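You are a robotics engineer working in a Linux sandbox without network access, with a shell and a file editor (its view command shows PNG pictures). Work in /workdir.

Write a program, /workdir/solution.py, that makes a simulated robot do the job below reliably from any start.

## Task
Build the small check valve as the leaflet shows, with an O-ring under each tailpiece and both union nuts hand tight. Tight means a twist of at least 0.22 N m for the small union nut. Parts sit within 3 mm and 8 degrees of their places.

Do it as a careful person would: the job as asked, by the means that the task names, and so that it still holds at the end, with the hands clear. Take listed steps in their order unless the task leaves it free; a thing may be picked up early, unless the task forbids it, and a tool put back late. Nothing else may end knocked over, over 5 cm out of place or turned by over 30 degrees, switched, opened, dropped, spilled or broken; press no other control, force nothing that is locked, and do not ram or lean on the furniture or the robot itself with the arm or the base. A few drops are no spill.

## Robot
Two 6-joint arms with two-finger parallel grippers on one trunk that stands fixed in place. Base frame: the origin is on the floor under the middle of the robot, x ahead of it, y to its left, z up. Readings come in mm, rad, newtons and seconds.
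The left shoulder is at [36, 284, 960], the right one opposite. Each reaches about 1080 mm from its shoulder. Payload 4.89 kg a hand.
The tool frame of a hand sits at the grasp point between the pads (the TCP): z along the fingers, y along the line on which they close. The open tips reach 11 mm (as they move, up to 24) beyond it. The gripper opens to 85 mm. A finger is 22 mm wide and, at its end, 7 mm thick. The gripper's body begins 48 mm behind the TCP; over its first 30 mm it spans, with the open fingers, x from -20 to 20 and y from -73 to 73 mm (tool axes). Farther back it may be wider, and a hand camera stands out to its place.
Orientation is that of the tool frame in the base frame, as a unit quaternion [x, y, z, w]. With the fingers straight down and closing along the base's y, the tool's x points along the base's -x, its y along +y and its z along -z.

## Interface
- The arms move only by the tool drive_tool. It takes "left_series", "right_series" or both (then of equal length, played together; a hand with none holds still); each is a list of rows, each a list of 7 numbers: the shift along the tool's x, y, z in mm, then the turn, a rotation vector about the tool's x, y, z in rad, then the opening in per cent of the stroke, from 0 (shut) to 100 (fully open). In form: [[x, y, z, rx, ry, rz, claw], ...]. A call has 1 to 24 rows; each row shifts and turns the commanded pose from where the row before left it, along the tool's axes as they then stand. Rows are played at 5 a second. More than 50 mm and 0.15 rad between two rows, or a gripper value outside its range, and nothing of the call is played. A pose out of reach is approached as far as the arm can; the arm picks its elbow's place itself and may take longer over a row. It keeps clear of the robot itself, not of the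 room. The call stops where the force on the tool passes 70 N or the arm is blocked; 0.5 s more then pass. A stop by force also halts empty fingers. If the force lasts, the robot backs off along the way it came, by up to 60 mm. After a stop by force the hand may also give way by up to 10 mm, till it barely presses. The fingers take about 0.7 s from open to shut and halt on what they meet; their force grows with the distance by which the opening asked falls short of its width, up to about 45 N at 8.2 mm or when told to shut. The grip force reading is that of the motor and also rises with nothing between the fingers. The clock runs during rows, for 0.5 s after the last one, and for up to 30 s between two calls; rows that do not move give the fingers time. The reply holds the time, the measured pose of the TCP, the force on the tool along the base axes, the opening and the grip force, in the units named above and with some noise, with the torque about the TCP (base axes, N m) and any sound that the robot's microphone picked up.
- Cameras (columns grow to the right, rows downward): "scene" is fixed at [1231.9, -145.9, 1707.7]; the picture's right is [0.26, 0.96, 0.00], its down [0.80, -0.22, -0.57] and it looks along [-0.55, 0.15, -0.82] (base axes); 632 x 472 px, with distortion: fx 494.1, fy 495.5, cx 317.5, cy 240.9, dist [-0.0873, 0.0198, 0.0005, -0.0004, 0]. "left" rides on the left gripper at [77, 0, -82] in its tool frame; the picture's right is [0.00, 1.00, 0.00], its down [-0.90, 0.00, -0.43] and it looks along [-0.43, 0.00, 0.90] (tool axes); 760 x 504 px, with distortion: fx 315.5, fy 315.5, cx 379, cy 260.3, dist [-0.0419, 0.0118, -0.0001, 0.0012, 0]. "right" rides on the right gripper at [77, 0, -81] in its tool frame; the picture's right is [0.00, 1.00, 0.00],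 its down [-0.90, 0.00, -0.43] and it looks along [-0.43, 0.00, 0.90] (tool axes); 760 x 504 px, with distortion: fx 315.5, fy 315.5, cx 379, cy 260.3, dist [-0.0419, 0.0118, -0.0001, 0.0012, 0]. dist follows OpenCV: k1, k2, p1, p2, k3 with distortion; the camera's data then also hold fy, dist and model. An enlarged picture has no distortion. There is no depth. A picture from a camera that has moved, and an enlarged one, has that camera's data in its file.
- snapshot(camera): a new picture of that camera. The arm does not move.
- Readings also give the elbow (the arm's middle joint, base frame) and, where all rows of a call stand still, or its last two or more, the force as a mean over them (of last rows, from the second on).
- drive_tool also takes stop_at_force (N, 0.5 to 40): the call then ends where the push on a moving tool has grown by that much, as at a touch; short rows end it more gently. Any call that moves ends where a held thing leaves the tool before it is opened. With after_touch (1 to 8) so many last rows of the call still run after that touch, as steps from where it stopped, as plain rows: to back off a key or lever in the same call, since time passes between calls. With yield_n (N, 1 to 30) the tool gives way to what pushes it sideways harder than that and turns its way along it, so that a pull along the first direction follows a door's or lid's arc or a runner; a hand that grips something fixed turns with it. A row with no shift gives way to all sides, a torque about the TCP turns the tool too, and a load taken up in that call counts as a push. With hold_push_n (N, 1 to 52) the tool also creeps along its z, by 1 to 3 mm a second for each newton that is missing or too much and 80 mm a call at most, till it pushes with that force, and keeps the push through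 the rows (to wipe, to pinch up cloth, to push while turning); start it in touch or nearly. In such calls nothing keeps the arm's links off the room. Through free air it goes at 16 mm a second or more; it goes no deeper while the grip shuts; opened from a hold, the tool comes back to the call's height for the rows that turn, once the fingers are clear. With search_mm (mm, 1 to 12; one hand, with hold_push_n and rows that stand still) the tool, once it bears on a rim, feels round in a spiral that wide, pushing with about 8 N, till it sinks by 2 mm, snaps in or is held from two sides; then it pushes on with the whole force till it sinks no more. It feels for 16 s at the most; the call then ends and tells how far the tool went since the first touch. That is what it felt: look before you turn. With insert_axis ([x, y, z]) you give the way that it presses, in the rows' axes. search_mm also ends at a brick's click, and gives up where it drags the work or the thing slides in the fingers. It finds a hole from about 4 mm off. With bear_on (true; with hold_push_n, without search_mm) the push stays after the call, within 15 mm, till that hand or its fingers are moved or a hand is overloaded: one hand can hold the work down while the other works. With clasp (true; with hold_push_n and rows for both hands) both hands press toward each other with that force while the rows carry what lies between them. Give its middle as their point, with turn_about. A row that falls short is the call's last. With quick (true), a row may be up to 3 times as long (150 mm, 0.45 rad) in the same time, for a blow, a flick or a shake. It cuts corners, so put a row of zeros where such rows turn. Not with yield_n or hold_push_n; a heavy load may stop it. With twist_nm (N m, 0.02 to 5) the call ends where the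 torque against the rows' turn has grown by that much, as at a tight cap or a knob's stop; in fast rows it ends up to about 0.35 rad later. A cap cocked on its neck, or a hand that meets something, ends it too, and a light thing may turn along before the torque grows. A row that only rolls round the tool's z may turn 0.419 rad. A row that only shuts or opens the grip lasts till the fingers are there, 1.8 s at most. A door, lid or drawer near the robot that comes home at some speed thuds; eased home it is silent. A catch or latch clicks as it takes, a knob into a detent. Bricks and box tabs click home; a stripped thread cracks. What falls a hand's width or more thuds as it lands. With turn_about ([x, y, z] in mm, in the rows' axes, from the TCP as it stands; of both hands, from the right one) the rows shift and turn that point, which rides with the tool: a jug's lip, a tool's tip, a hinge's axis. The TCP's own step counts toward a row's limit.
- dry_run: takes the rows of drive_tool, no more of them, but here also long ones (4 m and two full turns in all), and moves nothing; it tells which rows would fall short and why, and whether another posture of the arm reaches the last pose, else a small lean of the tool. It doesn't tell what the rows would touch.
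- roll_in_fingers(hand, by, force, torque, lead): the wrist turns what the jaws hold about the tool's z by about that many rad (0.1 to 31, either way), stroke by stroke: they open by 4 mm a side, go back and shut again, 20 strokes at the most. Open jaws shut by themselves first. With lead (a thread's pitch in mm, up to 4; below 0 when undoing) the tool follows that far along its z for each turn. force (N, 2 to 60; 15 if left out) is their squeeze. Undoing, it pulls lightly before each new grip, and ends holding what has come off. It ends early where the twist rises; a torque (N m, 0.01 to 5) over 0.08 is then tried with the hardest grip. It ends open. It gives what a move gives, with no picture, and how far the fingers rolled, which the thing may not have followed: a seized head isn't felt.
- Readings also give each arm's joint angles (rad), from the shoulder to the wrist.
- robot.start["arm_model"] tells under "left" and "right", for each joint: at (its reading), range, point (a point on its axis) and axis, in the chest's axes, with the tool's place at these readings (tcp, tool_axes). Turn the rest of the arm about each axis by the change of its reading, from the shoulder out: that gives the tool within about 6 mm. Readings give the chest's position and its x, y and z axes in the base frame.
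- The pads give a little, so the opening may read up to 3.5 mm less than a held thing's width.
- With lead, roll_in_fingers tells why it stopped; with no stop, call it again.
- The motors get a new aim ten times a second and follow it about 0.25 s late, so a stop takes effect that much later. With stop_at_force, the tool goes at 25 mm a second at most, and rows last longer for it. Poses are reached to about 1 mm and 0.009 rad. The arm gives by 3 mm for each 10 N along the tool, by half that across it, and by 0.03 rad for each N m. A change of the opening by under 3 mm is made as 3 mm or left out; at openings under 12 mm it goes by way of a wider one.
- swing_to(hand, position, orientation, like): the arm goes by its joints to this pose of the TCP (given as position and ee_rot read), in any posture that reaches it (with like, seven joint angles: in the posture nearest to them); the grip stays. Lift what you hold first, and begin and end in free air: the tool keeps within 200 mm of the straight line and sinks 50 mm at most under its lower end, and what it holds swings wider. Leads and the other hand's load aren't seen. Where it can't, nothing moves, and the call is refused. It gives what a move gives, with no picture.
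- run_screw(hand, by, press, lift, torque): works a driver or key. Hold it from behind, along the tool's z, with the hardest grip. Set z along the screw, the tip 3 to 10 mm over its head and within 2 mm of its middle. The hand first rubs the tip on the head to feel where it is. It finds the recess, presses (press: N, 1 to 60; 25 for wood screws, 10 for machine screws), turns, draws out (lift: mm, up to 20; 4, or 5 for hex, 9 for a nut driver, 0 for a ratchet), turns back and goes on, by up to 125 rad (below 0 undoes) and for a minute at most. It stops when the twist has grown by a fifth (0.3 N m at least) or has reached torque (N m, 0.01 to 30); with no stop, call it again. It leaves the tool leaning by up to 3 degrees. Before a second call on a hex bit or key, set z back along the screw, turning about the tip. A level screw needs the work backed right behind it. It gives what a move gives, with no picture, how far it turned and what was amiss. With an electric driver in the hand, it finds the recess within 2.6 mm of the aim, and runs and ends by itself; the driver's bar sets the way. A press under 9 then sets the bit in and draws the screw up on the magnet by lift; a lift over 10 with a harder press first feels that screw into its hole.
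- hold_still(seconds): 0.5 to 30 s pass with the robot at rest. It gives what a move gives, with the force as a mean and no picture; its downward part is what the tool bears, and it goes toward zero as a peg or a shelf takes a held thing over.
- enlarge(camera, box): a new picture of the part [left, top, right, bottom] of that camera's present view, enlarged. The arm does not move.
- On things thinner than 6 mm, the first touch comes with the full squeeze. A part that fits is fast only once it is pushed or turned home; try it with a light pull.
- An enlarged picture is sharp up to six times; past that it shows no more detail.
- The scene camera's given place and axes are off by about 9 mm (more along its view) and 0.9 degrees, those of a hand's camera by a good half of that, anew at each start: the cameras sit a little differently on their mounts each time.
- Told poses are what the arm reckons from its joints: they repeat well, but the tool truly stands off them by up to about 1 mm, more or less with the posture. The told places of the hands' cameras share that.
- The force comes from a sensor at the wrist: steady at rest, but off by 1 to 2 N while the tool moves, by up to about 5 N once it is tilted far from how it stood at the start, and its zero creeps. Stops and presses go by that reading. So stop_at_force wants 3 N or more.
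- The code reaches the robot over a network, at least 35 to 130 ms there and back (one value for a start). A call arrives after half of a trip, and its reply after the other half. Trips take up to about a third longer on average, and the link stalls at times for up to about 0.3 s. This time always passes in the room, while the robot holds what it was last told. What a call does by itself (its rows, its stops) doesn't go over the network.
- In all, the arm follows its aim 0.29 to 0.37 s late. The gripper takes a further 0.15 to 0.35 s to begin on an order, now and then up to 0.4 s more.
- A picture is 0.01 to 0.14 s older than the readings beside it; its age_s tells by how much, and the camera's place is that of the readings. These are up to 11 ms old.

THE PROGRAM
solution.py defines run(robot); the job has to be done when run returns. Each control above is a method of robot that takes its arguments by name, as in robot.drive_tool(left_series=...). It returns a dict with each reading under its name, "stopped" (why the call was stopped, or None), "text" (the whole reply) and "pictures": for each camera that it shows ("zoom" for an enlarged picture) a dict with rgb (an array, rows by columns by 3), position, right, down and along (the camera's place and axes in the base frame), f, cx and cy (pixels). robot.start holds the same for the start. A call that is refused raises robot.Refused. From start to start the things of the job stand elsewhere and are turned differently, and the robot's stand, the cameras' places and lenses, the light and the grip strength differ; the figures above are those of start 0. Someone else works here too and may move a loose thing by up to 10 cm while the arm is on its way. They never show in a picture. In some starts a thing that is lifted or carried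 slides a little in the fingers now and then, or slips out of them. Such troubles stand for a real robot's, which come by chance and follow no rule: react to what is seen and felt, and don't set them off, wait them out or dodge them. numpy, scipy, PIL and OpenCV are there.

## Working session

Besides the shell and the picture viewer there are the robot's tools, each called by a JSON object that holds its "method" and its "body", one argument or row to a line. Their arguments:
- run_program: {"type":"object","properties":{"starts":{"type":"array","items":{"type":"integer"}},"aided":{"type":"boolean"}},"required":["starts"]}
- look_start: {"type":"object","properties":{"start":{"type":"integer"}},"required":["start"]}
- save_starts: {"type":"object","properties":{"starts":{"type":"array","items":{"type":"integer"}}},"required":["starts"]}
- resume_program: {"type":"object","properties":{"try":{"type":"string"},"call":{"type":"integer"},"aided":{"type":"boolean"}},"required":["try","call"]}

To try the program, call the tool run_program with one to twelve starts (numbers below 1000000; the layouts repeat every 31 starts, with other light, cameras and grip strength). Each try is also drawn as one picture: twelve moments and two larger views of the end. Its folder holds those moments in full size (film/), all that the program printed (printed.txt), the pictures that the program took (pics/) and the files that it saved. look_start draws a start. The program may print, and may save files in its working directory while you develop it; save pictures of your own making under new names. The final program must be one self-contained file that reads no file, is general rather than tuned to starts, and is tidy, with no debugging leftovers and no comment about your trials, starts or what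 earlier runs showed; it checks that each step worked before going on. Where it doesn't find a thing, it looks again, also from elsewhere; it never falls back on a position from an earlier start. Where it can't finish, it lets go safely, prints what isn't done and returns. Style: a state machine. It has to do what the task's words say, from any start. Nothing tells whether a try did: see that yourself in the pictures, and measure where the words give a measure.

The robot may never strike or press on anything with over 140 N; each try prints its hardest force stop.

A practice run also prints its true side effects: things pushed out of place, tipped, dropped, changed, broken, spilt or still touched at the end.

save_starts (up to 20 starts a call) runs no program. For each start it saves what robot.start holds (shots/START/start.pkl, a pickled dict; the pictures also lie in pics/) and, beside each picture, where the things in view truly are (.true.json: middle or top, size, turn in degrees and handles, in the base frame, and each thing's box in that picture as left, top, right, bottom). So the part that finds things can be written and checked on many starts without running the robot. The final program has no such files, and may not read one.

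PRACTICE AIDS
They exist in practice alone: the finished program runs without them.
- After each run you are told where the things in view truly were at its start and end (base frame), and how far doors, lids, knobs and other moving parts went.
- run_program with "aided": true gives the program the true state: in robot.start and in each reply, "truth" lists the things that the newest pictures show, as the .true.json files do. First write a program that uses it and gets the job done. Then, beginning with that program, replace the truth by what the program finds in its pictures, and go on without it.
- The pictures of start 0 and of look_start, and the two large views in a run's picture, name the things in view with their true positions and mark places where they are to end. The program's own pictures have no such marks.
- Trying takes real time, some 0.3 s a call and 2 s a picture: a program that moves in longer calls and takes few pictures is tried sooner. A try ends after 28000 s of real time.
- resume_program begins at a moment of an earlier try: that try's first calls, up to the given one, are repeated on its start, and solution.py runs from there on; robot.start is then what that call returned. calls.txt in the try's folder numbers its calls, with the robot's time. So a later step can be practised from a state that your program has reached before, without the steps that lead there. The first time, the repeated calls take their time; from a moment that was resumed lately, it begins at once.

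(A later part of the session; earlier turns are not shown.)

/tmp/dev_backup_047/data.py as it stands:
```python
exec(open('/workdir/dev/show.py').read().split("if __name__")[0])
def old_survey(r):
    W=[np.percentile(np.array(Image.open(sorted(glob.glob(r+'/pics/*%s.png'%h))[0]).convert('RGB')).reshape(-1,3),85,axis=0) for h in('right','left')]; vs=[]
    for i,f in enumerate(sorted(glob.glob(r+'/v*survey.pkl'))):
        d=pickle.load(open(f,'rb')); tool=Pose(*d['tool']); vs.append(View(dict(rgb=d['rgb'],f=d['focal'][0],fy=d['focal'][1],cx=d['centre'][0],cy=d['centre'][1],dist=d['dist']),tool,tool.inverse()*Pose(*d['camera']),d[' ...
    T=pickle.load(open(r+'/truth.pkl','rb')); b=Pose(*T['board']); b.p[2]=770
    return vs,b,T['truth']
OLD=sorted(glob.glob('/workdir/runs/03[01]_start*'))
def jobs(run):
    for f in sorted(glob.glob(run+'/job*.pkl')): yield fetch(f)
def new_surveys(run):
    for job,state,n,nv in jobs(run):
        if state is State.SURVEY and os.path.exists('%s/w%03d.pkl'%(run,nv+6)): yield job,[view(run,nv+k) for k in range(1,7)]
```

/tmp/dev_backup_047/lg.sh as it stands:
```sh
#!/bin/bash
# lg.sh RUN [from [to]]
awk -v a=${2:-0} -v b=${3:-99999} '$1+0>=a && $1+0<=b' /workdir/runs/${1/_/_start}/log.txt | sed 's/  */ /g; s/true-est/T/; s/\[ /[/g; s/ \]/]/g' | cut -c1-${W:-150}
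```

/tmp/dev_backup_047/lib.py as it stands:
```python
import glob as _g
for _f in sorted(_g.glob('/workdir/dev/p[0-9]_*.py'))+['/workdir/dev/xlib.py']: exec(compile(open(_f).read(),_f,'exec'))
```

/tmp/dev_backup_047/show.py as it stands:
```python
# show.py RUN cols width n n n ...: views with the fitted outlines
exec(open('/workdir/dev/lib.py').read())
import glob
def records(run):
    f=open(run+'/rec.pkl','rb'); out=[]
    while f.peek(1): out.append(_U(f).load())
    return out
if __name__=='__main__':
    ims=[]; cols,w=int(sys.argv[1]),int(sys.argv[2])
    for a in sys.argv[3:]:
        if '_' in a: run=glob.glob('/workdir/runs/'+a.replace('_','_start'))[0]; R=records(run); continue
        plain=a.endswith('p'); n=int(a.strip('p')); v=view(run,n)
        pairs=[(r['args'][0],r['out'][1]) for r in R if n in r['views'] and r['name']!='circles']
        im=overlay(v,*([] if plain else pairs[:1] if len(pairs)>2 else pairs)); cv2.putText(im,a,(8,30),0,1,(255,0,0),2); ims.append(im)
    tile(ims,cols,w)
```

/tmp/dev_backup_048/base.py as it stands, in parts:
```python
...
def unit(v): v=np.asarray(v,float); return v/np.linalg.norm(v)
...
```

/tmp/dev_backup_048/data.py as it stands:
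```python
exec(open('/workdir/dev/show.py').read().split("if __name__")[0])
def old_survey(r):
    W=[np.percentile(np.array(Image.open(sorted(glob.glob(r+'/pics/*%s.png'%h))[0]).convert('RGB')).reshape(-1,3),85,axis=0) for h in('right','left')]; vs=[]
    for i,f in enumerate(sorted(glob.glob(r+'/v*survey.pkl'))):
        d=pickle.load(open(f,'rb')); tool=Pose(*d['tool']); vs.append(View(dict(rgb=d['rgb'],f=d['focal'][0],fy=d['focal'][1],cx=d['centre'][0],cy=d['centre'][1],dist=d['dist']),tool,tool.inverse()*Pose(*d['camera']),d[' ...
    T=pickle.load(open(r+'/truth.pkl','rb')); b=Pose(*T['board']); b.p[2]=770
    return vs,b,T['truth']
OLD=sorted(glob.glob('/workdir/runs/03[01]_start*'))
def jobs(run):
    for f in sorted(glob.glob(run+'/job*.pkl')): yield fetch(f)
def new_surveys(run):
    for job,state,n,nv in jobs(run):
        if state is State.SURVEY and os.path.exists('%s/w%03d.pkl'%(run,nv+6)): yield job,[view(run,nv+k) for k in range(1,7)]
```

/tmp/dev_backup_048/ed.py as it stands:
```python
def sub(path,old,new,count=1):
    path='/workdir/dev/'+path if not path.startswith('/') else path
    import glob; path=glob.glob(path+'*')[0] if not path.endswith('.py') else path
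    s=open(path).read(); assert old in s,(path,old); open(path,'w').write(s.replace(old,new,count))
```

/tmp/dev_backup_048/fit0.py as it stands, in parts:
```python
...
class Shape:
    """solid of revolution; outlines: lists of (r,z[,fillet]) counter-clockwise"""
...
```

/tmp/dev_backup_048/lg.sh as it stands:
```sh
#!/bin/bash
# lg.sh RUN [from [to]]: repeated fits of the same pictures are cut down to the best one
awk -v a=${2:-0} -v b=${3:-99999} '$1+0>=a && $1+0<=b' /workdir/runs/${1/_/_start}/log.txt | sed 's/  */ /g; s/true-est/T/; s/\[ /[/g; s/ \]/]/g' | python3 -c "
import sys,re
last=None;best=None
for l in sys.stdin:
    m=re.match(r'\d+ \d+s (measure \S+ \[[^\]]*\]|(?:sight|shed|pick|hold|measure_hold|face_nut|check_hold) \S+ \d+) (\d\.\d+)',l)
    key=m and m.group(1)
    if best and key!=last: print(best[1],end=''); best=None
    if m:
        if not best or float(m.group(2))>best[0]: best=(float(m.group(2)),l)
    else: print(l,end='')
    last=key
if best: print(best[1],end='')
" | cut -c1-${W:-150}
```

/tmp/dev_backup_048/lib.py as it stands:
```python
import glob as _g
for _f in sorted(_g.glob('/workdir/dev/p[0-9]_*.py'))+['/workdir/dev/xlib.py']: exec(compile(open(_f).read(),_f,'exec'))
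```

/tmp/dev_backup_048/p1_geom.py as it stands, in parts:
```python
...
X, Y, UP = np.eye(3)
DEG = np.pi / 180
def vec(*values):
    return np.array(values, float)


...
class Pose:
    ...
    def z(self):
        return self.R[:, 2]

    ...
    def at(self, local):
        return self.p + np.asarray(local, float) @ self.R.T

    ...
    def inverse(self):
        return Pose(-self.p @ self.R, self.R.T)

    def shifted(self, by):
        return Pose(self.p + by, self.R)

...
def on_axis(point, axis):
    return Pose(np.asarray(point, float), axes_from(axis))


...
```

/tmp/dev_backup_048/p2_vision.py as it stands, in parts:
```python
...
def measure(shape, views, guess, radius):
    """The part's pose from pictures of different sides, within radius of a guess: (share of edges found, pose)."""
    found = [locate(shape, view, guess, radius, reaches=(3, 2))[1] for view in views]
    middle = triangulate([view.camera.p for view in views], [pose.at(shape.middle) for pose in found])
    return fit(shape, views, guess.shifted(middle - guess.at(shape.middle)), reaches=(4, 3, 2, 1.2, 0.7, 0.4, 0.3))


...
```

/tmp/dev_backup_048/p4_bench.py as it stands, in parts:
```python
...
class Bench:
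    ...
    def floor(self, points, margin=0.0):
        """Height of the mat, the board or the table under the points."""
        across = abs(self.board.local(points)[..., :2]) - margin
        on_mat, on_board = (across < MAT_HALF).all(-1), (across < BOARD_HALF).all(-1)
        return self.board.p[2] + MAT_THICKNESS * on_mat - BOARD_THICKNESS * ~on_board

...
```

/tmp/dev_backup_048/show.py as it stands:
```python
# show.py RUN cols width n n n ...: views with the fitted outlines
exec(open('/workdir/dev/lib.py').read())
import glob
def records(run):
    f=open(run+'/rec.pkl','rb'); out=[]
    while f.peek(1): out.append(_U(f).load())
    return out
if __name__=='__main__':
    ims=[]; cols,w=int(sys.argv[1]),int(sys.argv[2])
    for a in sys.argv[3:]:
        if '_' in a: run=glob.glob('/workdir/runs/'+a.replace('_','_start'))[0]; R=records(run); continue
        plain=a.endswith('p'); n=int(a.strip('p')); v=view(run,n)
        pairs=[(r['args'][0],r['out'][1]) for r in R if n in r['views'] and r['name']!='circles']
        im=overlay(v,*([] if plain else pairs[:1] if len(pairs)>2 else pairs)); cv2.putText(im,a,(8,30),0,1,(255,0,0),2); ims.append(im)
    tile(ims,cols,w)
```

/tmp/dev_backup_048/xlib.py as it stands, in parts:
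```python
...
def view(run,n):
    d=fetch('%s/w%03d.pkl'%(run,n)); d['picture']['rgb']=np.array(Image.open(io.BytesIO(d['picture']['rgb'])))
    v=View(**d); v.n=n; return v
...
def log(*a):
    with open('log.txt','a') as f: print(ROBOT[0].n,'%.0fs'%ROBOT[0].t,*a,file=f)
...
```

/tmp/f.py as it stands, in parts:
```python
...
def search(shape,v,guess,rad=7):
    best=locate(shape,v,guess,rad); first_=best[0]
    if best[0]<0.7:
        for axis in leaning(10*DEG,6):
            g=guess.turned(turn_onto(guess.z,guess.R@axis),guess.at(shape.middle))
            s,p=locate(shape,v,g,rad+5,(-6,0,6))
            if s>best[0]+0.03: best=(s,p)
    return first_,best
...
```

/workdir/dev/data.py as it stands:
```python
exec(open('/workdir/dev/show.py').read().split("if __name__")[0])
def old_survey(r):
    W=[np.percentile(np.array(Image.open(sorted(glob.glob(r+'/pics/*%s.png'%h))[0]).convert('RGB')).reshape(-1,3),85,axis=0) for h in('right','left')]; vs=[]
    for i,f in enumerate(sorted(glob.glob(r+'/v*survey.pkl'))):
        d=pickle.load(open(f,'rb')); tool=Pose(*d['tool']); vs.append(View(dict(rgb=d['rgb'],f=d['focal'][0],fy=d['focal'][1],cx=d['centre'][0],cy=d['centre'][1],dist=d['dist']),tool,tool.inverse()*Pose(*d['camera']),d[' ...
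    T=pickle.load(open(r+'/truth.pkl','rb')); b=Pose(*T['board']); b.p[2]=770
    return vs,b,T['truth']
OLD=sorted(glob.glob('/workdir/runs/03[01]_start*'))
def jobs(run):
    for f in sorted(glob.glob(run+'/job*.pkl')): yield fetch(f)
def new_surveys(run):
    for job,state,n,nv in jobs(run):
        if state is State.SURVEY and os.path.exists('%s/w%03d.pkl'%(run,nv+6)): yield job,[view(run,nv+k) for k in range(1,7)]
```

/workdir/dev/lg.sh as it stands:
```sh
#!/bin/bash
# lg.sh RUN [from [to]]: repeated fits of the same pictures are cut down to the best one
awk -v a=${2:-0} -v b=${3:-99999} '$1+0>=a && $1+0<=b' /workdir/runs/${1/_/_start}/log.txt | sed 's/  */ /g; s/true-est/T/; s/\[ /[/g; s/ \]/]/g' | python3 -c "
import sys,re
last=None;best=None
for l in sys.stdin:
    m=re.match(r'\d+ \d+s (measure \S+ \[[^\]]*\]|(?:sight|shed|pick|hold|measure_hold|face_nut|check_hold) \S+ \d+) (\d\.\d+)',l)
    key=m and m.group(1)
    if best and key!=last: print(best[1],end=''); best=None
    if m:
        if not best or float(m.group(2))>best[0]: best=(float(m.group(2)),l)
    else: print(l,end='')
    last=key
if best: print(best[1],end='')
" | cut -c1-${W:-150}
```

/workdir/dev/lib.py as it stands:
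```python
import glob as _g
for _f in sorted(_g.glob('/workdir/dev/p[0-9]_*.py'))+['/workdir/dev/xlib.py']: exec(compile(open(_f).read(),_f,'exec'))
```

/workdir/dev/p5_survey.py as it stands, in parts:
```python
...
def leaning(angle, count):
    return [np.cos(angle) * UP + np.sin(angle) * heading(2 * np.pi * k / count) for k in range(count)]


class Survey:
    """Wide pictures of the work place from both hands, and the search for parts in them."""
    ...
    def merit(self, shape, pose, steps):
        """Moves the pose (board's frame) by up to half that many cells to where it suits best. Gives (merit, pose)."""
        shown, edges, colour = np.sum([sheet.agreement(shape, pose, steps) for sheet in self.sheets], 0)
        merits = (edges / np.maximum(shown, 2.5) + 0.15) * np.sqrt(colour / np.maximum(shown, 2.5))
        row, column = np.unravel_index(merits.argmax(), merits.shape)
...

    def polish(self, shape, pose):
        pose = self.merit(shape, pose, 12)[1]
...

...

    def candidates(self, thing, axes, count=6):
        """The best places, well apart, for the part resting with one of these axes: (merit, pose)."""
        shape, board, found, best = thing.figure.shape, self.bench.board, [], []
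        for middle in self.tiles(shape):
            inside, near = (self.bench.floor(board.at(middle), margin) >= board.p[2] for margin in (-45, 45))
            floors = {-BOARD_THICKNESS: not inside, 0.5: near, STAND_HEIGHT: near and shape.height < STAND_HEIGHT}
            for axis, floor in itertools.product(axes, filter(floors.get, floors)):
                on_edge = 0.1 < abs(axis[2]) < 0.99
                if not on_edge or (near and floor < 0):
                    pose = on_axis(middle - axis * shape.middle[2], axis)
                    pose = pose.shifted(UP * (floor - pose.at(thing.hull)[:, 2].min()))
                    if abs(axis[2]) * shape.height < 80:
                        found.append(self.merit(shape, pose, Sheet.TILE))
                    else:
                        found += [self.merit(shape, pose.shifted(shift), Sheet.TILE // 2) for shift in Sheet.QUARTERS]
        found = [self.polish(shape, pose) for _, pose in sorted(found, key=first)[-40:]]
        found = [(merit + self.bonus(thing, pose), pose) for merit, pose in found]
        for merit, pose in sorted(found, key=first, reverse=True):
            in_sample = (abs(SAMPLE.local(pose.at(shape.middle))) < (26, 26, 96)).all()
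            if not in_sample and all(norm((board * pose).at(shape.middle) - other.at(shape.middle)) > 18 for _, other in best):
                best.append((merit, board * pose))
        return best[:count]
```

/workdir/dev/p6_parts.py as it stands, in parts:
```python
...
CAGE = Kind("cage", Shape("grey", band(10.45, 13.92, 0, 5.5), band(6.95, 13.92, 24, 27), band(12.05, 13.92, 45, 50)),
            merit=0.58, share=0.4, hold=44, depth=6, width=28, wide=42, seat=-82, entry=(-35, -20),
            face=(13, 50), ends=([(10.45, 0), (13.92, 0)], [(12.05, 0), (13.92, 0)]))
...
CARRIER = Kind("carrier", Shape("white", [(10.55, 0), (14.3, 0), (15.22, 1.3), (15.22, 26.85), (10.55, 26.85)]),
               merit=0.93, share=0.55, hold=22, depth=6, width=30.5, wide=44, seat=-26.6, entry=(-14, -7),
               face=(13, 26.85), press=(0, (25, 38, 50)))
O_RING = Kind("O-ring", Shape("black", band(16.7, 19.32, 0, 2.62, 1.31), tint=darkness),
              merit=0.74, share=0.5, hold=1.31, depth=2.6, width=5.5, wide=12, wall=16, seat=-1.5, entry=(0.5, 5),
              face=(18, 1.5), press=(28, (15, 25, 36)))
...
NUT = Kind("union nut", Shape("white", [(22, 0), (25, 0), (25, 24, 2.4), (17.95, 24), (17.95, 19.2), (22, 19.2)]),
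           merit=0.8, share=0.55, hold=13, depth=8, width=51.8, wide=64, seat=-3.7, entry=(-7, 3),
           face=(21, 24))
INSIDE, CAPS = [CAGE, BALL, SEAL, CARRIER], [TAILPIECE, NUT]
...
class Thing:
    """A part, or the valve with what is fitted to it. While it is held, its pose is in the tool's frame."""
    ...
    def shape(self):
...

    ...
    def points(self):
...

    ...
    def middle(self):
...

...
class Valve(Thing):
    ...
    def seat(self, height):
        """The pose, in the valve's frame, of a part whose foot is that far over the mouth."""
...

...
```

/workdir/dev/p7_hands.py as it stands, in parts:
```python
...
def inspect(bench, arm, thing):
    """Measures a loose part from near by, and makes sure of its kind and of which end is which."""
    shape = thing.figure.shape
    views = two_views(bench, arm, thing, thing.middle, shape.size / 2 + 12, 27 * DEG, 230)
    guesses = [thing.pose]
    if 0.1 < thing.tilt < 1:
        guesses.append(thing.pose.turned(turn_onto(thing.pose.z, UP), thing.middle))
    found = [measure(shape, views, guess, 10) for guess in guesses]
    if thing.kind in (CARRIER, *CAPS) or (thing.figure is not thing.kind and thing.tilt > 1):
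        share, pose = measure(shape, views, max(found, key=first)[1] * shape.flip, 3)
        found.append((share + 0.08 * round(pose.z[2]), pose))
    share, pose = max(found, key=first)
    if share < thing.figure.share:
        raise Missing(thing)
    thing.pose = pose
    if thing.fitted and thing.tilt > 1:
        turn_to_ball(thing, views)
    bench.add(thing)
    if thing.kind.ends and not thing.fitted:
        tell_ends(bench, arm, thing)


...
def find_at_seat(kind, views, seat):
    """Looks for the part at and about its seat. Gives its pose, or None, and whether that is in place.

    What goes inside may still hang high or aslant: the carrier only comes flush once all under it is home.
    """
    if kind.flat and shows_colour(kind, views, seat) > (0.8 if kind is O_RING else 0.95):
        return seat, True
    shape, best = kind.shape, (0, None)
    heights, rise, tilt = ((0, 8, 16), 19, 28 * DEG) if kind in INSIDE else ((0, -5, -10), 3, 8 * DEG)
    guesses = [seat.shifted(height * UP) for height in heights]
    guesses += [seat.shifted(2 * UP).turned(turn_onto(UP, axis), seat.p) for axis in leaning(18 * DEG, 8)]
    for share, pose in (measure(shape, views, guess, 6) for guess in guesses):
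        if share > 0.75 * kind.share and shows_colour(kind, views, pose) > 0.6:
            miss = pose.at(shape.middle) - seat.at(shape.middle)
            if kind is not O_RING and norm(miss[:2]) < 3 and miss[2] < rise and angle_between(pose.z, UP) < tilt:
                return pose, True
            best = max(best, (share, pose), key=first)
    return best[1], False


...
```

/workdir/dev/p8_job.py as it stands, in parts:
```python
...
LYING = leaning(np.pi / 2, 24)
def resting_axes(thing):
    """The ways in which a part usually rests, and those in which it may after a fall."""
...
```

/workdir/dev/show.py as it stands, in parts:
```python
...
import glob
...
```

```bash
cd /workdir; W=190 dev/lg.sh 049_193 320 434; sed -n 340,358p runs/049_start193/calls.txt | cut -c1-250
```

```text
320 512s == CHECK tailpiece
326 520s measure TAILPIECE [82, 83] 0.72 [563.3 50.3 874.4] d [0.9 0.3 -0.2] [0.3 0.7] T [-0.4 0.5 0.1] t0
326 520s == FETCH union nut
333 531s measure NUT [84, 85] 0.78 [820.7 85.3 770.] d [-1.3 0.4 -0.6] [-1.5 0.] T [-0.4 -0.3 -0.] t0
333 531s grasp right cost -2 lean 0 tilt 2 0.2s
336 536s pick NUT 86 0.88 d(tool) [0. 0.1 -0.] [-1.4 0.1] w 64.1 T [-0.3 -0.4 -0.1] t0
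339 540s feel pick False short [-0.1 -0.1 0.3] at [819.9 85.2 795.6] w 64.1
342 544s sight NUT 87 0.87 d(tool) [0. 0.3 -0.3] [-1.2 0.] w 51.9 T [-0. -0.6 -0.3] t0
342 544s == INSERT union nut
349 557s measure TAILPIECE [88, 89] 0.65 [563.2 50.4 874.4] d [0.1 0.3 -0.] [0.9 1.1] T [-0.4 0.3 0.1] t0
351 559s sight NUT 90 0.89 d(tool) [0.1 -0. -0.1] [-1.3 -0.1] w 51.9 T [0.5 -0.1 -0.4] t0
354 568s feel insert True short [0.6 0.9 6.3] at [564.3 51. 899.1] w 51.9
355 568s sight NUT 91 0.69 d(tool) [0.2 -0. -0.2] [-1.3 0.3] w 51.9 T [0.2 0.8 -0.2] t0
357 570s == CHECK union nut
363 578s measure NUT [92, 93] 0.62 [563.8 47.4 852.6] d [0.1 -3.8 -13.4] [-2.5 -4.2] T [27.8 157.4 -77.6] t116
363 578s PRINT check: the union nut is not in its place
363 578s SETBACK
363 578s == RECOVER union nut
366 587s == SURVEY union nut
390 628s survey n nut [897 52 783] t0 | piece [570 -65 780] t22 | -ring [416 0 780] t0 | body [564 46 823] t0 | n nut [596 198 785] t90
390 628s == STAND union nut
390 628s == CHECK union nut
396 650s measure NUT [100, 101] 0.58 [566.2 48.8 853.3] d [3.4 3.7 -19.3] [-9.2 -9.6] T [26.7 157.2 -78.] t116
396 650s == FETCH union nut
404 670s measure NUT [102, 103] 0.87 [896.6 51.8 771.1] d [-0.4 -0.3 0.4] [-0.1 -0.1] T [-0.6 0.2 -1.1] t0
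404 670s grasp left cost -1 lean 0 tilt 0 0.3s
407 674s pick NUT 104 0.88 d(tool) [-0.1 -0. 0.] [0.2 0.5] w 64.4 T [-0.6 0.3 -1.1] t0
410 678s feel pick False short [0.3 0.3 -0.4] at [896.8 52. 796.] w 64.4
413 681s sight NUT 105 0.81 d(tool) [-0.3 0.3 0.3] [0.3 0.1] w 51.6 T [-0.1 0.6 -0.7] t0
413 681s == INSERT union nut
420 696s measure TAILPIECE [106, 107] 0.52 [565.5 42.9 855.6] d [1.4 -2.5 -18.8] [0.4 4.] T [2.4 -109.8 -89.1] t22
422 698s sight NUT 108 0.89 d(tool) [-0.1 -0.1 0.] [0.3 0.4] w 51.6 T [-1.1 0.6 -0.4] t0
425 704s feel insert True short [0.1 0.1 6.8] at [565.2 42.7 899.7] w 51.6
426 704s sight NUT 109 0.90 d(tool) [0.1 0. -0.1] [0.2 0.4] w 51.6 T [-0.5 0.1 -0.5] t0
428 707s == CHECK union nut
434 715s measure NUT [110, 111] 0.84 [565.4 43.9 873.] d [-0.1 0.1 2.] [-0.2 -4.5] T [-0.4 0. -1.] t4
434 715s == SCREW union nut
340 542.4 s drive_tool
341 543.7 s drive_tool
342 543.8 s enlarge
343 549.4 s drive_tool
344 550.4 s drive_tool
345 551.3 s drive_tool
346 551.4 s enlarge
347 556.2 s drive_tool
348 557.1 s drive_tool
349 557.2 s enlarge
350 558.9 s drive_tool
351 559.0 s enlarge
352 560.2 s drive_tool
353 565.7 s drive_tool
354 567.5 s drive_tool
355 567.6 s enlarge
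356 569.2 s drive_tool
357 570.5 s drive_tool
358 571.6 s drive_tool
```

```bash
cd /workdir; python3 dev/show.py 3 500 049_193 90p 91 92p 93p 106 107; grep -n "!!" runs/049_start193/log.txt | head
```

```text
72:239 391s    !!  snap
96:288 459s    !! stopped in row 15 (right hand): the force on the tool changed by as mu snap
176:483 794s    !! stopped in row 4 (left hand): the held thing left the tool; the comman 
190:543 918s    !! stopped in row 19 (left hand): the torque grew by the amount asked; th 
241:702 1229s    !! stopped in row 2 (right hand): the force on the tool passed its limit  
242:703 1230s    !! stopped in row 2 (right hand): the held thing left the tool; the comma 
257:755 1335s    !! stopped in row 15 (right hand): the held thing left the tool; the comm thud
272:809 1444s    !! stopped in row 1 (right hand): the held thing left the tool; the comma 
```

View /tmp/a.png

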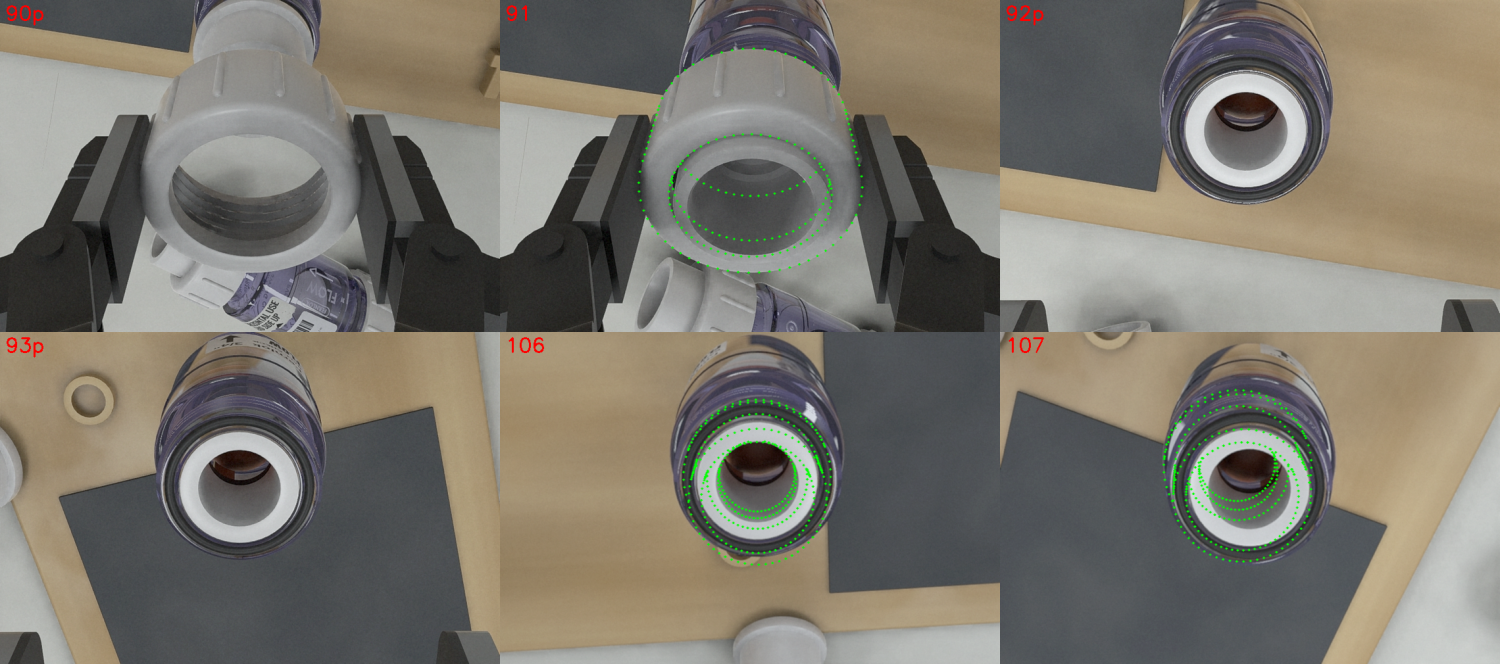

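```bash
cd /workdir; cat > dev/e33.py <<'E'
import glob,re,sys,numpy as np
rows={}
for run in sorted(sum((glob.glob('/workdir/runs/%s_start*'%a) for a in sys.argv[1:]),[])):
    try: L=[re.sub(' +',' ',l).strip().replace('[ ','[').replace(' ]',']') for l in open(run+'/log.txt')]
    except: continue
    k=None
    for l in L:
        if '== ' in l: k=l.split('== ')[1]
        if 'feel insert' in l:
            v=[float(x) for x in re.search(r'short \[([^\]]*)\]',l).group(1).split()]
            rows.setdefault(k,[]).append(v+[ 'True' in l])
for k,v in rows.items():
    v=np.array(v); r=np.hypot(v[:,0],v[:,1])
    print(k,len(v),'lat pct',np.percentile(r,[50,75,90,97,100]).round(1),'mean',v[:,:2].mean(0).round(2),'z',np.percentile(v[:,2],[0,10,50,90,100]).round(1),'touch',v[:,3].mean().round(2))
v=np.array(rows['INSERT union nut']); print(v[v[:,2]>4.6])
E
python3 dev/e33.py 04[4-9]
```

```text
INSERT cage 43 lat pct [0.4 0.7 0.9 1.3 1.4] mean [ 0.1  -0.05] z [-1.8 -1.3 -0.9 -0.4  0.1] touch 0.0
INSERT ball 42 lat pct [0.3 0.5 0.7 0.9 1.1] mean [ 0.03 -0.09] z [-0.9 -0.3  0.4  1.   6.7] touch 0.07
INSERT seat seal 41 lat pct [0.4 0.5 0.6 0.8 0.8] mean [0.04 0.1 ] z [0.  0.2 1.  1.9 2.6] touch 0.29
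INSERT carrier 41 lat pct [0.3 0.4 0.5 0.6 0.8] mean [0.11 0.  ] z [-1.  -0.7 -0.2  0.3  0.6] touch 0.0
INSERT O-ring 148 lat pct [0.4 0.5 0.7 0.9 1.5] mean [0.03 0.03] z [-0.7  0.   1.2  3.   8. ] touch 0.41
INSERT tailpiece 74 lat pct [0.4 0.5 0.6 0.7 1. ] mean [0.09 0.01] z [2.3 2.7 3.5 4.  8.6] touch 0.99
INSERT union nut 70 lat pct [0.4 0.7 1.  1.2 1.3] mean [ 0.05 -0.03] z [2.7 3.1 3.8 4.4 9.2] touch 0.99
[[ 0.2 -0.   9.2  1. ]
 [ 0.6  0.9  6.3  1. ]
 [ 0.1  0.1  6.8  1. ]]
```

```bash
cd /workdir; grep -n "==\|PRINT" runs/049_start194/log.txt | sed 's/  */ /g' | cut -c1-110 | awk 'NR>15' | head -24; cat dev/ring_stat.py | head -40
```

```text
71:239 414s == INSERT carrier
75:251 434s == CHECK carrier
78:257 442s == PRESS carrier
82:266 459s == FETCH O-ring
88:282 487s == INSERT O-ring
97:298 510s == CHECK O-ring
110:304 519s PRINT check: the O-ring is not in its place
112:304 519s == RECOVER O-ring
113:307 526s == SURVEY O-ring
115:330 566s == STAND O-ring
116:330 566s == CHECK O-ring
129:336 580s == FETCH O-ring
135:351 602s == INSERT O-ring
145:372 630s == CHECK O-ring
147:378 639s == PRESS O-ring
151:390 661s PRINT press: the O-ring stands 6.8 mm proud
153:390 661s == RECOVER O-ring
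154:393 668s == SURVEY O-ring
156:414 702s == STAND O-ring
157:414 702s == CHECK O-ring
159:420 717s == PRESS O-ring
163:432 740s PRINT press: the O-ring stands 5.6 mm proud
165:432 740s == RECOVER O-ring
166:435 747s == SURVEY O-ring
exec(open('/workdir/dev/data.py').read())
import sys
for run in sorted(sum((glob.glob('/workdir/runs/%s_start*'%a) for a in sys.argv[1:]),[])):
    try: R=list(records(run))
    except Exception as e: continue
    out=[]; last=None
    sh=[r for r in R if r['by']=='shed_ring' or (r['name']=='locate' and r['by'] not in('pick','sight'))]
    seen=set(); prev=-9
    for r in sh:
        n=r['views'][0]
        if n in seen: continue
        seen.add(n)
        v=view(run,n); place=r['args'][1]; c=place.at(O_RING.shape.middle)
        T=[t for t in r['truth'] if t['name']=='thin o-ring']; B=[t for t in r['truth'] if t['name']=='clear valve body']
        if not T or not B: continue
        t=min(T,key=lambda t:norm(vec(*t['centre'])-c)); b=vec(*B[0]['centre'])+52*UP
        print(run[-12:],n,'+' if n==prev+1 else ' ','place-mouth',((c-b)@v.tool.R).round(1),'ring-mouth',((vec(*t['centre'])-b)@v.tool.R).round(1),'t',t['tilt'],'lean %.0f'%(angle_between(v.tool.z,-UP)/DEG))
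        prev=n
```

```bash
cd /workdir; W=170 dev/lg.sh 049_194 282 336
```

```text
282 487s sight O_RING 72 0.97 d(tool) [0.6 -0.6 -0.6] [1.2 -9.6] w 6.5 T [0.1 -0.2 -0.8] t0
282 487s == INSERT O-ring
288 499s circles 15.67 [73, 74] 0.93 [610.9 -60.9 874.] d [0. 0.3]
290 501s sight O_RING 75 0.99 d(tool) [-0. 0.1 0.2] [1.5 -10.2] w 6.5 T [0.2 -0.2 -0.2] t1
292 504s feel insert True short [0.1 0.2 1.5] at [590.9 -59.8 898.4] w 6.5
293 505s ring moved [-1. -0. -4.] t 0 tip [-0.5 15.9 -1.9] F 0.4 bt 0
294 507s ring grip [-1.9 -9. -1.] t 0 tip [-0.5 15.9 -1.9] F 0.3 bt 0
295 508s ring moved [-1.9 -9. -1.] t 0 tip [-0.5 19.1 -3.4] F 0.3 bt 0
296 508s shed O_RING 76 0.95 d(tool) [-1.3 -8.3 3.1] [1.7 -10.7] w 12.0 T [0.4 0.3 -0.6] t0
298 510s == CHECK O-ring
304 519s circles 15.67 [77, 78] 0.84 [610.5 -61.2 874.] d [-0.4 -0.3]
304 519s measure O_RING [77, 78] 0.64 [610.4 -61. 868.2] d [-0.4 0.8 -6.2] [-12.6 -15.3] T [9.9 2.3 5.6] t0
304 519s PRINT check: the O-ring is not in its place
304 519s SETBACK
304 519s == RECOVER O-ring
307 526s == SURVEY O-ring
330 566s survey n nut [856 -53 782] t0 | n nut [948 -127 782] t0 | body [611 -61 822] t0 | piece [533 -112 784] t0 | piece [535 -4 780] t21 | -ring [465 -151 780] t0
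330 566s == STAND O-ring
330 566s == CHECK O-ring
336 580s circles 15.67 [85, 86] 0.82 [610.5 -61.3 874.] d [-0.5 -0.8]
336 580s measure O_RING [85, 86] 0.63 [610.8 -61.4 870.9] d [-0.4 -0.1 -3.6] [14.6 -0.9] T [8.8 2.4 2.9] t0
336 580s == FETCH O-ring
```

```bash
cd /workdir; W=200 dev/lg.sh 049_195 | grep -v "==\|SETBACK" | head -44; python3 dev/show.py 2 600 049_195 73 74
```

```text
63 104s survey ball [612 123 782] t0 | n nut [820 68 782] t0 | seal [745 -10 781] t0 | cage [729 47 795] t0 | -ring [415 85 780] t0 | -ring [415 -1 780] t0 | body [618 48 822] t0 | rrier [517 110 783]
70 126s measure INLET_UP [21, 22] 0.36 [617.2 48.3 768.6] d [-0.3 -0.1 -1.4] [0.2 0.1] T [-0.4 0.6 2.4] t0
73 128s circles 10.5 [23] 0.46 [615.3 45.5 872.6] d [-2.2 -3.]
73 128s circles 15.67 [23] 0.97 [617.9 48.2 872.6] d [0.3 -0.3]
73 128s grasp right cost -2 lean 0 tilt 0 0.2s
76 132s pick INLET_UP 24 0.49 d(tool) [0.1 -0.5 -0.4] [0.2 -0.2] w 64.4 T [-0.6 1.1 2.] t0
78 137s feel pick False short [0.3 0.2 0.1] at [617.8 48.6 847.7] w 64.4
83 146s feel put_down True short [0.1 0.2 5.8] at [621.1 19.8 848.1] w 48.8
92 159s measure INLET_UP [25, 26] 0.35 [620.1 19.5 771.4] d [-0.1 -0. 2.5] [0.7 0.4] T [-0.7 1.2 -0.4] t0
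95 162s circles 10.5 [27] 0.51 [619.4 17.8 875.5] d [-1.9 -2.4]
95 162s circles 15.67 [27] 1.23 [621.3 20.2 875.4] d [-0.1 0.]
102 172s measure CAGE [28, 29] 0.85 [728.7 47.4 769.6] d [0. 0.5 -0.5] [-0.1 -0.] T [-0.7 0.7 0.4] t0
105 174s circles 10.45 [30] 0.90 [729.9 46.2 819.6] d [1.2 -1.2]
105 174s circles 12.05 [30] 2.27 [728.7 47.3 819.6] d [-0. -0.]
105 174s grasp right cost -2 lean 0 tilt 0 0.2s
108 178s pick CAGE 31 0.05 d(tool) [4.1 0.5 1.8] [-0.3 -0.4] w 42.1 T [40.1 98.3 -10.8] t68
108 178s PRINT fetch: the cage is no longer at [729. 47. 795.]
135 224s survey ball [612 123 782] t0 | n nut [819 68 782] t0 | seal [745 -10 781] t0 | body [621 20 822] t0 | -ring [415 85 780] t0 | n nut [940 91 780] t22 | -ring [415 -1 780] t0 | rrier [517 110 7
142 256s measure INLET_UP [38, 39] 0.35 [620.1 19.3 771.1] d [0. -0.3 1.1] [0.8 0.3] T [-0.8 1.3 -0.1] t0
145 258s circles 10.5 [40] 0.48 [619.7 17.9 875.2] d [-1.8 -2.1]
145 258s circles 15.67 [40] 1.16 [621.5 20.2 875.1] d [-0. 0.3]
152 269s measure CAGE [41, 42] 0.30 [668.7 -60.6 770.4] d [0.5 -1.5 -1.9] [0.02 1. 0.05] T [101.8 187.6 7.4] t78
152 269s PRINT fetch: no cage is at [669. -34. 773.]
177 312s survey ball [612 123 782] t0 | body [620 20 822] t0 | -ring [415 -1 780] t0 | n nut [820 68 782] t0 | seal [745 -10 781] t0 | -ring [415 85 780] t0 | rrier [517 110 783] t0 | n nut [940 92 78
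184 345s measure INLET_UP [49, 50] 0.33 [620.3 19.3 770.8] d [0.1 -0.8 0.8] [0.3 -0.2] T [-0.5 1.9 0.2] t0
187 348s circles 10.5 [51] 0.51 [619.8 17.6 874.8] d [-1. -1.2]
187 348s circles 15.67 [51] 1.21 [620.8 20.4 874.8] d [0.1 1.5]
194 359s measure CAGE [52, 53] 0.31 [606.1 -8.4 776.] d [-5.3 -0.8 -1.5] [-0. -1. 0.03] T [164.9 185.4 2.2] t78
194 359s PRINT fetch: no cage is at [611. -33. 778.]
220 405s survey ball [612 124 782] t0 | n nut [819 68 782] t0 | seal [745 -10 781] t0 | -ring [415 -1 780] t0 | -ring [415 85 780] t0 | body [621 20 822] t0 | rrier [517 110 783] t0 | piece [501 -50 7
227 438s measure INLET_UP [60, 61] 0.33 [620.3 19.5 770.7] d [-0. -0.7 0.6] [0.4 -0.2] T [-0.6 1.7 0.4] t0
230 441s circles 10.5 [62] 0.48 [619.8 17.5 874.6] d [-1.1 -1.5]
230 441s circles 15.67 [62] 1.17 [620.7 20.3 874.7] d [-0.2 1.2]
236 455s PRINT fetch: the left camera has no place from which to see [1134. 208. 773.]
263 501s survey ball [612 124 782] t0 | n nut [819 69 782] t0 | seal [745 -10 781] t0 | -ring [416 85 780] t0 | body [621 20 822] t0 | n nut [941 91 780] t22 | -ring [415 -1 780] t0 | rrier [518 110 7
270 532s measure INLET_UP [70, 71] 0.39 [620.2 19.3 771.4] d [-0.1 -0.3 1.3] [0.7 0.4] T [-0.8 1.3 -0.4] t0
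273 535s circles 10.5 [72] 0.48 [621.3 23.1 875.3] d [-0.2 3.1]
273 535s circles 15.67 [72] 1.25 [621.1 20.4 875.4] d [-0.4 0.4]
281 553s measure CAGE [73, 74] 0.28 [755.5 124.6 763.9] d [-0.9 1.8 -9.4] [0.41 0.91 0.01] T [5.2 4.5 15.] t78
281 553s PRINT fetch: no cage is at [767. 146. 773.]
306 594s survey ball [612 124 782] t0 | body [620 20 822] t0 | -ring [415 -1 780] t0 | n nut [818 69 782] t0 | -ring [415 85 780] t0 | seal [745 -10 781] t0 | rrier [517 110 783] t0 | n nut [940 92 78
313 625s measure INLET_UP [81, 82] 0.33 [619.9 19.5 771.3] d [0.2 -0.2 1.2] [0.8 0.4] T [-0.6 1.2 -0.3] t0
316 627s circles 10.5 [83] 0.48 [619.5 17.9 875.3] d [-1.8 -2.2]
316 627s circles 15.67 [83] 1.15 [620.6 20.6 875.3] d [-0.7 0.5]
```

View /tmp/a.png

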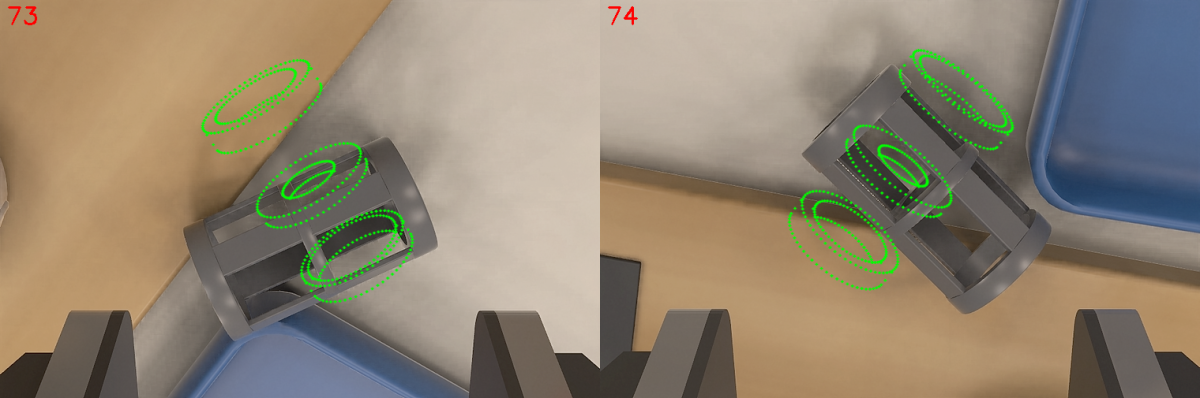

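```bash
cd /workdir; cat dev/e24.py | head -30; cat > dev/e34.py <<'E'
exec(open('/workdir/dev/data.py').read())
run='/workdir/runs/049_start195'
vs=[view(run,73),view(run,74)]
c=vec(771,152,779); best=[]
t=time.time()
for ax in leaning(78*DEG,12)+LYING[:12]:
    s,p=measure(CAGE.shape,vs,on_axis(vec(767,146,773)-25*ax,ax),10); best.append((s,p))
print(time.time()-t)
for s,p in sorted(best,key=first)[-6:]: print('%.2f'%s,p.at(25*UP),p.z)
true=max(best,key=first)[1]
for k,(job,views) in enumerate(new_surveys(run)):
    if k in(1,2,4):
        b=job.bench; S=Survey(b,[views[:3],views[3:]])
        print('true',S.merit(CAGE.shape,b.board.inverse()*true,6)[0],S.merit(CAGE.shape,b.board.inverse()*true*CAGE.shape.flip,6)[0])
        for st in range(2):
            print(st,[('%.2f'%m,p.at(25*UP).round().tolist(),p.z.round(1).tolist()) for m,p in S.candidates(Thing(CAGE),resting_axes(Thing(CAGE))[st],4)])
E
python3 dev/e34.py
```

```text
exec(open('/workdir/dev/data.py').read())
from multiprocessing import Pool
def one(run):
    out=[]
    try: S=list(new_surveys(run))
    except Exception as e: return []
    R=records(run)
    for job,vs in S:
        if not job.valve.fitted: continue
        b=job.bench; b.__dict__.setdefault('holds',[])
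        sv=Survey(b,[vs[:3],vs[3:]]); v=job.valve
        T=None
        for r in R:
            if r['views'][0]>vs[-1].n or T is None:
                t=[t for t in r['truth'] if t['name']=='clear valve body']
                if t: T=t[0]
                if t and r['views'][0]>vs[-1].n: break
        C=sv.candidates(v,resting_axes(v)[0])
        s='%s v%d caps %d true %s t%d: '%(run[-11:],vs[0].n,sum(p.kind in CAPS for p in v.fitted),np.round(T['centre']),T['tilt'])
        for m,p in C[:3]:
            loc=b.board.inverse()*p
            s+=' | %.2f (bonus %.2f) d%.0f t%.0f'%(m/v.figure.merit,sv.bonus(v,loc),norm(p.at(v.shape.middle)-T['centre']),angle_between(p.z,UP)/DEG)
        out.append(s)
    return out
if __name__=='__main__':
    with Pool(4) as P:
        for o in P.imap(one,sorted(glob.glob('/workdir/runs/048_start[78][01579]'))):
            for s in o: print(s,flush=True)
3.0253190994262695
0.31 [772.31 147.51 771.42] [-0.96  0.27 -0.06]
0.32 [774.18 152.03 773.38] [-0.7   0.71 -0.1 ]
0.32 [770.45 155.99 773.2 ] [ 0.98 -0.01  0.22]
0.33 [771.66 159.83 772.87] [0.86 0.5  0.01]
0.58 [771.94 151.1  778.89] [-0.83  0.53 -0.19]
0.75 [771.35 151.33 778.41] [ 0.82 -0.53  0.21]
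true 0.37969574 0.35488802
0 [('0.37', [517.0, 109.0, 795.0], [0.0, 0.0, 1.0]), ('0.36', [669.0, -34.0, 773.0], [0.0, 1.0, 0.0]), ('0.36', [504.0, -47.0, 785.0], [0.0, 0.0, 1.0]), ('0.31', [769.0, 144.0, 773.0], [0.2, 1.0, 0.0])]
1 [('0.38', [516.0, 110.0, 788.0], [0.3, -0.0, 0.9]), ('0.37', [502.0, -49.0, 788.0], [0.2, 0.2, 0.9]), ('0.35', [667.0, -33.0, 773.0], [-0.1, -1.0, 0.0]), ('0.31', [434.0, 274.0, 773.0], [-0.8, -0.6, 0.0])]
true 0.39097428 0.36881784
0 [('0.39', [517.0, 110.0, 785.0], [0.0, 0.0, 1.0]), ('0.32', [619.0, 17.0, 784.0], [0.7, 0.7, 0.0]), ('0.32', [497.0, -46.0, 795.0], [0.0, 0.0, 1.0]), ('0.31', [613.0, -13.0, 784.0], [0.1, 1.0, 0.0])]
1 [('0.40', [500.0, -53.0, 788.0], [0.0, 0.3, 0.9]), ('0.39', [611.0, -33.0, 778.0], [-0.0, -1.0, 0.2]), ('0.36', [516.0, 109.0, 785.0], [0.0, 0.0, -1.0]), ('0.33', [683.0, -33.0, 778.0], [-0.0, -1.0, 0.2])]
true 0.38477373 0.372283
0 [('0.37', [667.0, -34.0, 773.0], [0.0, 1.0, 0.0]), ('0.36', [518.0, 110.0, 795.0], [0.0, 0.0, 1.0]), ('0.34', [504.0, -47.0, 785.0], [0.0, 0.0, 1.0]), ('0.31', [619.0, 17.0, 784.0], [0.7, 0.7, 0.0])]
1 [('0.39', [516.0, 110.0, 788.0], [0.3, -0.0, 0.9]), ('0.37', [502.0, -49.0, 788.0], [0.2, 0.2, 0.9]), ('0.35', [663.0, -34.0, 773.0], [-0.1, -1.0, 0.0]), ('0.31', [768.0, 144.0, 773.0], [-0.4, -0.9, 0.0])]
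```

```bash
cd /workdir; cp -r dev /tmp/dev_backup_049; cat > /tmp/ed1.py <<'E'
exec(open('/workdir/dev/ed.py').read())
sub('p6_','seat=-3.7, entry=(-7, 3),','seat=-3.7, entry=(-7, -1.5),')
sub('p7_','''    found = [measure(shape, views, guess, 10) for guess in guesses]
    if thing.kind in''','''    found = [measure(shape, views, guess, 10) for guess in guesses]
    if max(found, key=first)[0] < thing.kind.share and thing.kind in (CAGE, CARRIER, *CAPS):
        for axis in [UP] + leaning(22 * DEG, 6) + leaning(84 * DEG, 16):
            share, pose = measure(shape, views, on_axis(thing.middle - axis * shape.middle[2], axis), 14)
            found.append((share - 0.08, pose))
    if thing.kind in''')
sub('p7_','''    for share, pose in (measure(shape, views, guess, 6) for guess in guesses):
        if share''','''    found = [measure(shape, views, guess, 6) for guess in guesses]
    if kind is O_RING:
        found.append(measure(shape, views, seat.shifted(1.5 * UP), 18))
    for share, pose in found:
        if share''')
sub('p5_','''        found = [self.polish(shape, pose) for _, pose in sorted(found, key=first)[-40:]]
''','''        found = [each for each in found if not self.sunken(thing, board * each[1])]
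        found = [self.polish(shape, pose) for _, pose in sorted(found, key=first)[-40:]]
''')
sub('p5_','''    def candidates(self''','''    def sunken(self, thing, pose):
        """Whether the part would lie inside the board."""
        return self.bench.floor(pose.at(thing.shape.middle), -thing.shape.size / 2) > pose.at(thing.hull)[:, 2].min() + 5

    def candidates(self''')
E
python3 /tmp/ed1.py; cat dev/ed.py; cat dev/lib.py; python3 dev/e34.py | tail -9
```

```text
def sub(path,old,new,count=1):
    path='/workdir/dev/'+path if not path.startswith('/') else path
    import glob; path=glob.glob(path+'*')[0] if not path.endswith('.py') else path
    s=open(path).read(); assert old in s,(path,old); open(path,'w').write(s.replace(old,new,count))
import glob as _g
for _f in sorted(_g.glob('/workdir/dev/p[0-9]_*.py'))+['/workdir/dev/xlib.py']: exec(compile(open(_f).read(),_f,'exec'))
true 0.37969574 0.35488802
0 [('0.37', [517.0, 109.0, 795.0], [0.0, 0.0, 1.0]), ('0.36', [669.0, -34.0, 773.0], [0.0, 1.0, 0.0]), ('0.36', [504.0, -47.0, 785.0], [0.0, 0.0, 1.0]), ('0.31', [769.0, 144.0, 773.0], [0.2, 1.0, 0.0])]
1 [('0.38', [516.0, 110.0, 788.0], [0.3, -0.0, 0.9]), ('0.37', [502.0, -49.0, 788.0], [0.2, 0.2, 0.9]), ('0.35', [667.0, -33.0, 773.0], [-0.1, -1.0, 0.0]), ('0.31', [434.0, 274.0, 773.0], [-0.8, -0.6, 0.0])]
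true 0.39097428 0.36881784
0 [('0.39', [517.0, 110.0, 785.0], [0.0, 0.0, 1.0]), ('0.32', [619.0, 17.0, 784.0], [0.7, 0.7, 0.0]), ('0.32', [497.0, -46.0, 795.0], [0.0, 0.0, 1.0]), ('0.31', [613.0, -13.0, 784.0], [0.1, 1.0, 0.0])]
1 [('0.40', [500.0, -53.0, 788.0], [0.0, 0.3, 0.9]), ('0.39', [611.0, -33.0, 778.0], [-0.0, -1.0, 0.2]), ('0.36', [516.0, 109.0, 785.0], [0.0, 0.0, -1.0]), ('0.33', [683.0, -33.0, 778.0], [-0.0, -1.0, 0.2])]
true 0.38477373 0.372283
0 [('0.37', [667.0, -34.0, 773.0], [0.0, 1.0, 0.0]), ('0.36', [518.0, 110.0, 795.0], [0.0, 0.0, 1.0]), ('0.34', [504.0, -47.0, 785.0], [0.0, 0.0, 1.0]), ('0.31', [619.0, 17.0, 784.0], [0.7, 0.7, 0.0])]
1 [('0.39', [516.0, 110.0, 788.0], [0.3, -0.0, 0.9]), ('0.37', [502.0, -49.0, 788.0], [0.2, 0.2, 0.9]), ('0.35', [663.0, -34.0, 773.0], [-0.1, -1.0, 0.0]), ('0.31', [768.0, 144.0, 773.0], [-0.4, -0.9, 0.0])]
```

```bash
cd /workdir; cat > /tmp/ed1.py <<'E'
exec(open('/workdir/dev/ed.py').read())
sub('p5_','''        return self.bench.floor(pose.at(thing.shape.middle), -thing.shape.size / 2) > pose.at(thing.hull)[:, 2].min() + 5
''','''        points = pose.at(thing.hull)
        return np.any(points[:, 2] < self.bench.floor(points, -4) - 8)
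''')
E
python3 /tmp/ed1.py; cat > dev/e34.py <<'E'
exec(open('/workdir/dev/data.py').read())
run='/workdir/runs/049_start195'
true=on_axis(vec(771.35,151.33,778.41)-25*unit(vec(.82,-.53,.21)),unit(vec(.82,-.53,.21)))
K2=replace(CAGE,shape=Shape("grey",[(10.45,0),(13.92,0),(13.92,50),(12.05,50)]))
for k,(job,views) in enumerate(new_surveys(run)):
    if k in(0,1,2,4):
        b=job.bench; S=Survey(b,[views[:3],views[3:]])
        for K in CAGE,K2:
            print('true',S.merit(K.shape,b.board.inverse()*true,6)[0])
            for st in range(2):
                print(st,[('%.2f'%m,p.at(25*UP).round().astype(int).tolist(),p.z.round(1).tolist()) for m,p in S.candidates(Thing(K),resting_axes(Thing(CAGE))[st],3)])
E
python3 dev/e34.py
```

```text
true 0.034272216
0 [('0.65', [729, 47, 795], [0.0, 0.0, 1.0]), ('0.40', [1132, 205, 773], [-0.5, 0.9, 0.0]), ('0.35', [670, -34, 784], [0.1, 1.0, 0.0])]
1 [('0.64', [729, 47, 795], [0.0, 0.0, -1.0]), ('0.39', [1129, 208, 785], [0.0, 0.0, -1.0]), ('0.35', [654, -34, 784], [-0.1, -1.0, 0.0])]
true 0.036879923
0 [('0.85', [729, 47, 795], [0.0, 0.0, 1.0]), ('0.46', [1131, 199, 773], [-0.5, 0.9, 0.0]), ('0.41', [1137, 219, 773], [0.7, 0.7, 0.0])]
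1 [('0.82', [729, 47, 795], [0.0, 0.0, -1.0]), ('0.45', [1128, 204, 773], [0.3, -0.9, 0.0]), ('0.41', [1138, 220, 773], [-0.7, -0.7, 0.0])]
true 0.3797868
0 [('0.37', [517, 109, 795], [0.0, 0.0, 1.0]), ('0.34', [658, -36, 784], [-0.1, 1.0, 0.0]), ('0.33', [501, -49, 795], [0.0, 0.0, 1.0])]
1 [('0.35', [517, 110, 795], [0.0, 0.0, -1.0]), ('0.34', [658, -34, 784], [-0.0, -1.0, 0.0]), ('0.31', [434, 274, 773], [-0.8, -0.6, 0.0])]
true 0.6291495
0 [('0.46', [772, 152, 773], [-0.9, 0.5, 0.0]), ('0.36', [685, 89, 784], [1.0, -0.0, 0.0]), ('0.35', [618, -10, 784], [0.0, 1.0, 0.0])]
1 [('0.54', [771, 150, 778], [0.9, -0.5, 0.2]), ('0.37', [685, 89, 784], [-1.0, 0.0, 0.0]), ('0.35', [685, -22, 784], [-1.0, 0.0, 0.0])]
true 0.3928448
0 [('0.33', [517, 112, 795], [0.0, 0.0, 1.0]), ('0.32', [619, 17, 784], [0.7, 0.7, 0.0]), ('0.32', [497, -46, 795], [0.0, 0.0, 1.0])]
1 [('0.37', [772, 152, 778], [0.9, -0.5, 0.2]), ('0.34', [499, -46, 795], [0.0, 0.0, -1.0]), ('0.32', [622, 15, 784], [-0.6, -0.8, 0.0])]
true 0.6390499
0 [('0.48', [772, 152, 773], [-0.9, 0.5, 0.0]), ('0.39', [616, 20, 784], [1.0, -0.0, 0.0]), ('0.31', [617, 69, 784], [0.0, 1.0, 0.0])]
1 [('0.57', [772, 152, 778], [0.9, -0.5, 0.2]), ('0.37', [613, 17, 784], [0.9, -0.4, 0.0]), ('0.34', [524, -76, 784], [0.7, -0.7, 0.0])]
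true 0.3818635
0 [('0.36', [518, 110, 795], [0.0, 0.0, 1.0]), ('0.35', [658, -36, 784], [-0.1, 1.0, 0.0]), ('0.33', [501, -49, 795], [0.0, 0.0, 1.0])]
1 [('0.37', [518, 112, 795], [0.0, 0.0, -1.0]), ('0.35', [658, -34, 784], [-0.0, -1.0, 0.0]), ('0.31', [501, -50, 795], [0.0, 0.0, -1.0])]
true 0.62002045
0 [('0.47', [773, 152, 773], [-0.9, 0.5, 0.0]), ('0.36', [686, 90, 784], [1.0, -0.0, 0.0]), ('0.35', [618, -10, 784], [-0.1, 1.0, 0.0])]
1 [('0.54', [771, 150, 778], [0.9, -0.5, 0.2]), ('0.37', [686, 90, 784], [-1.0, 0.0, 0.0]), ('0.36', [616, -10, 784], [0.1, -1.0, 0.0])]
```

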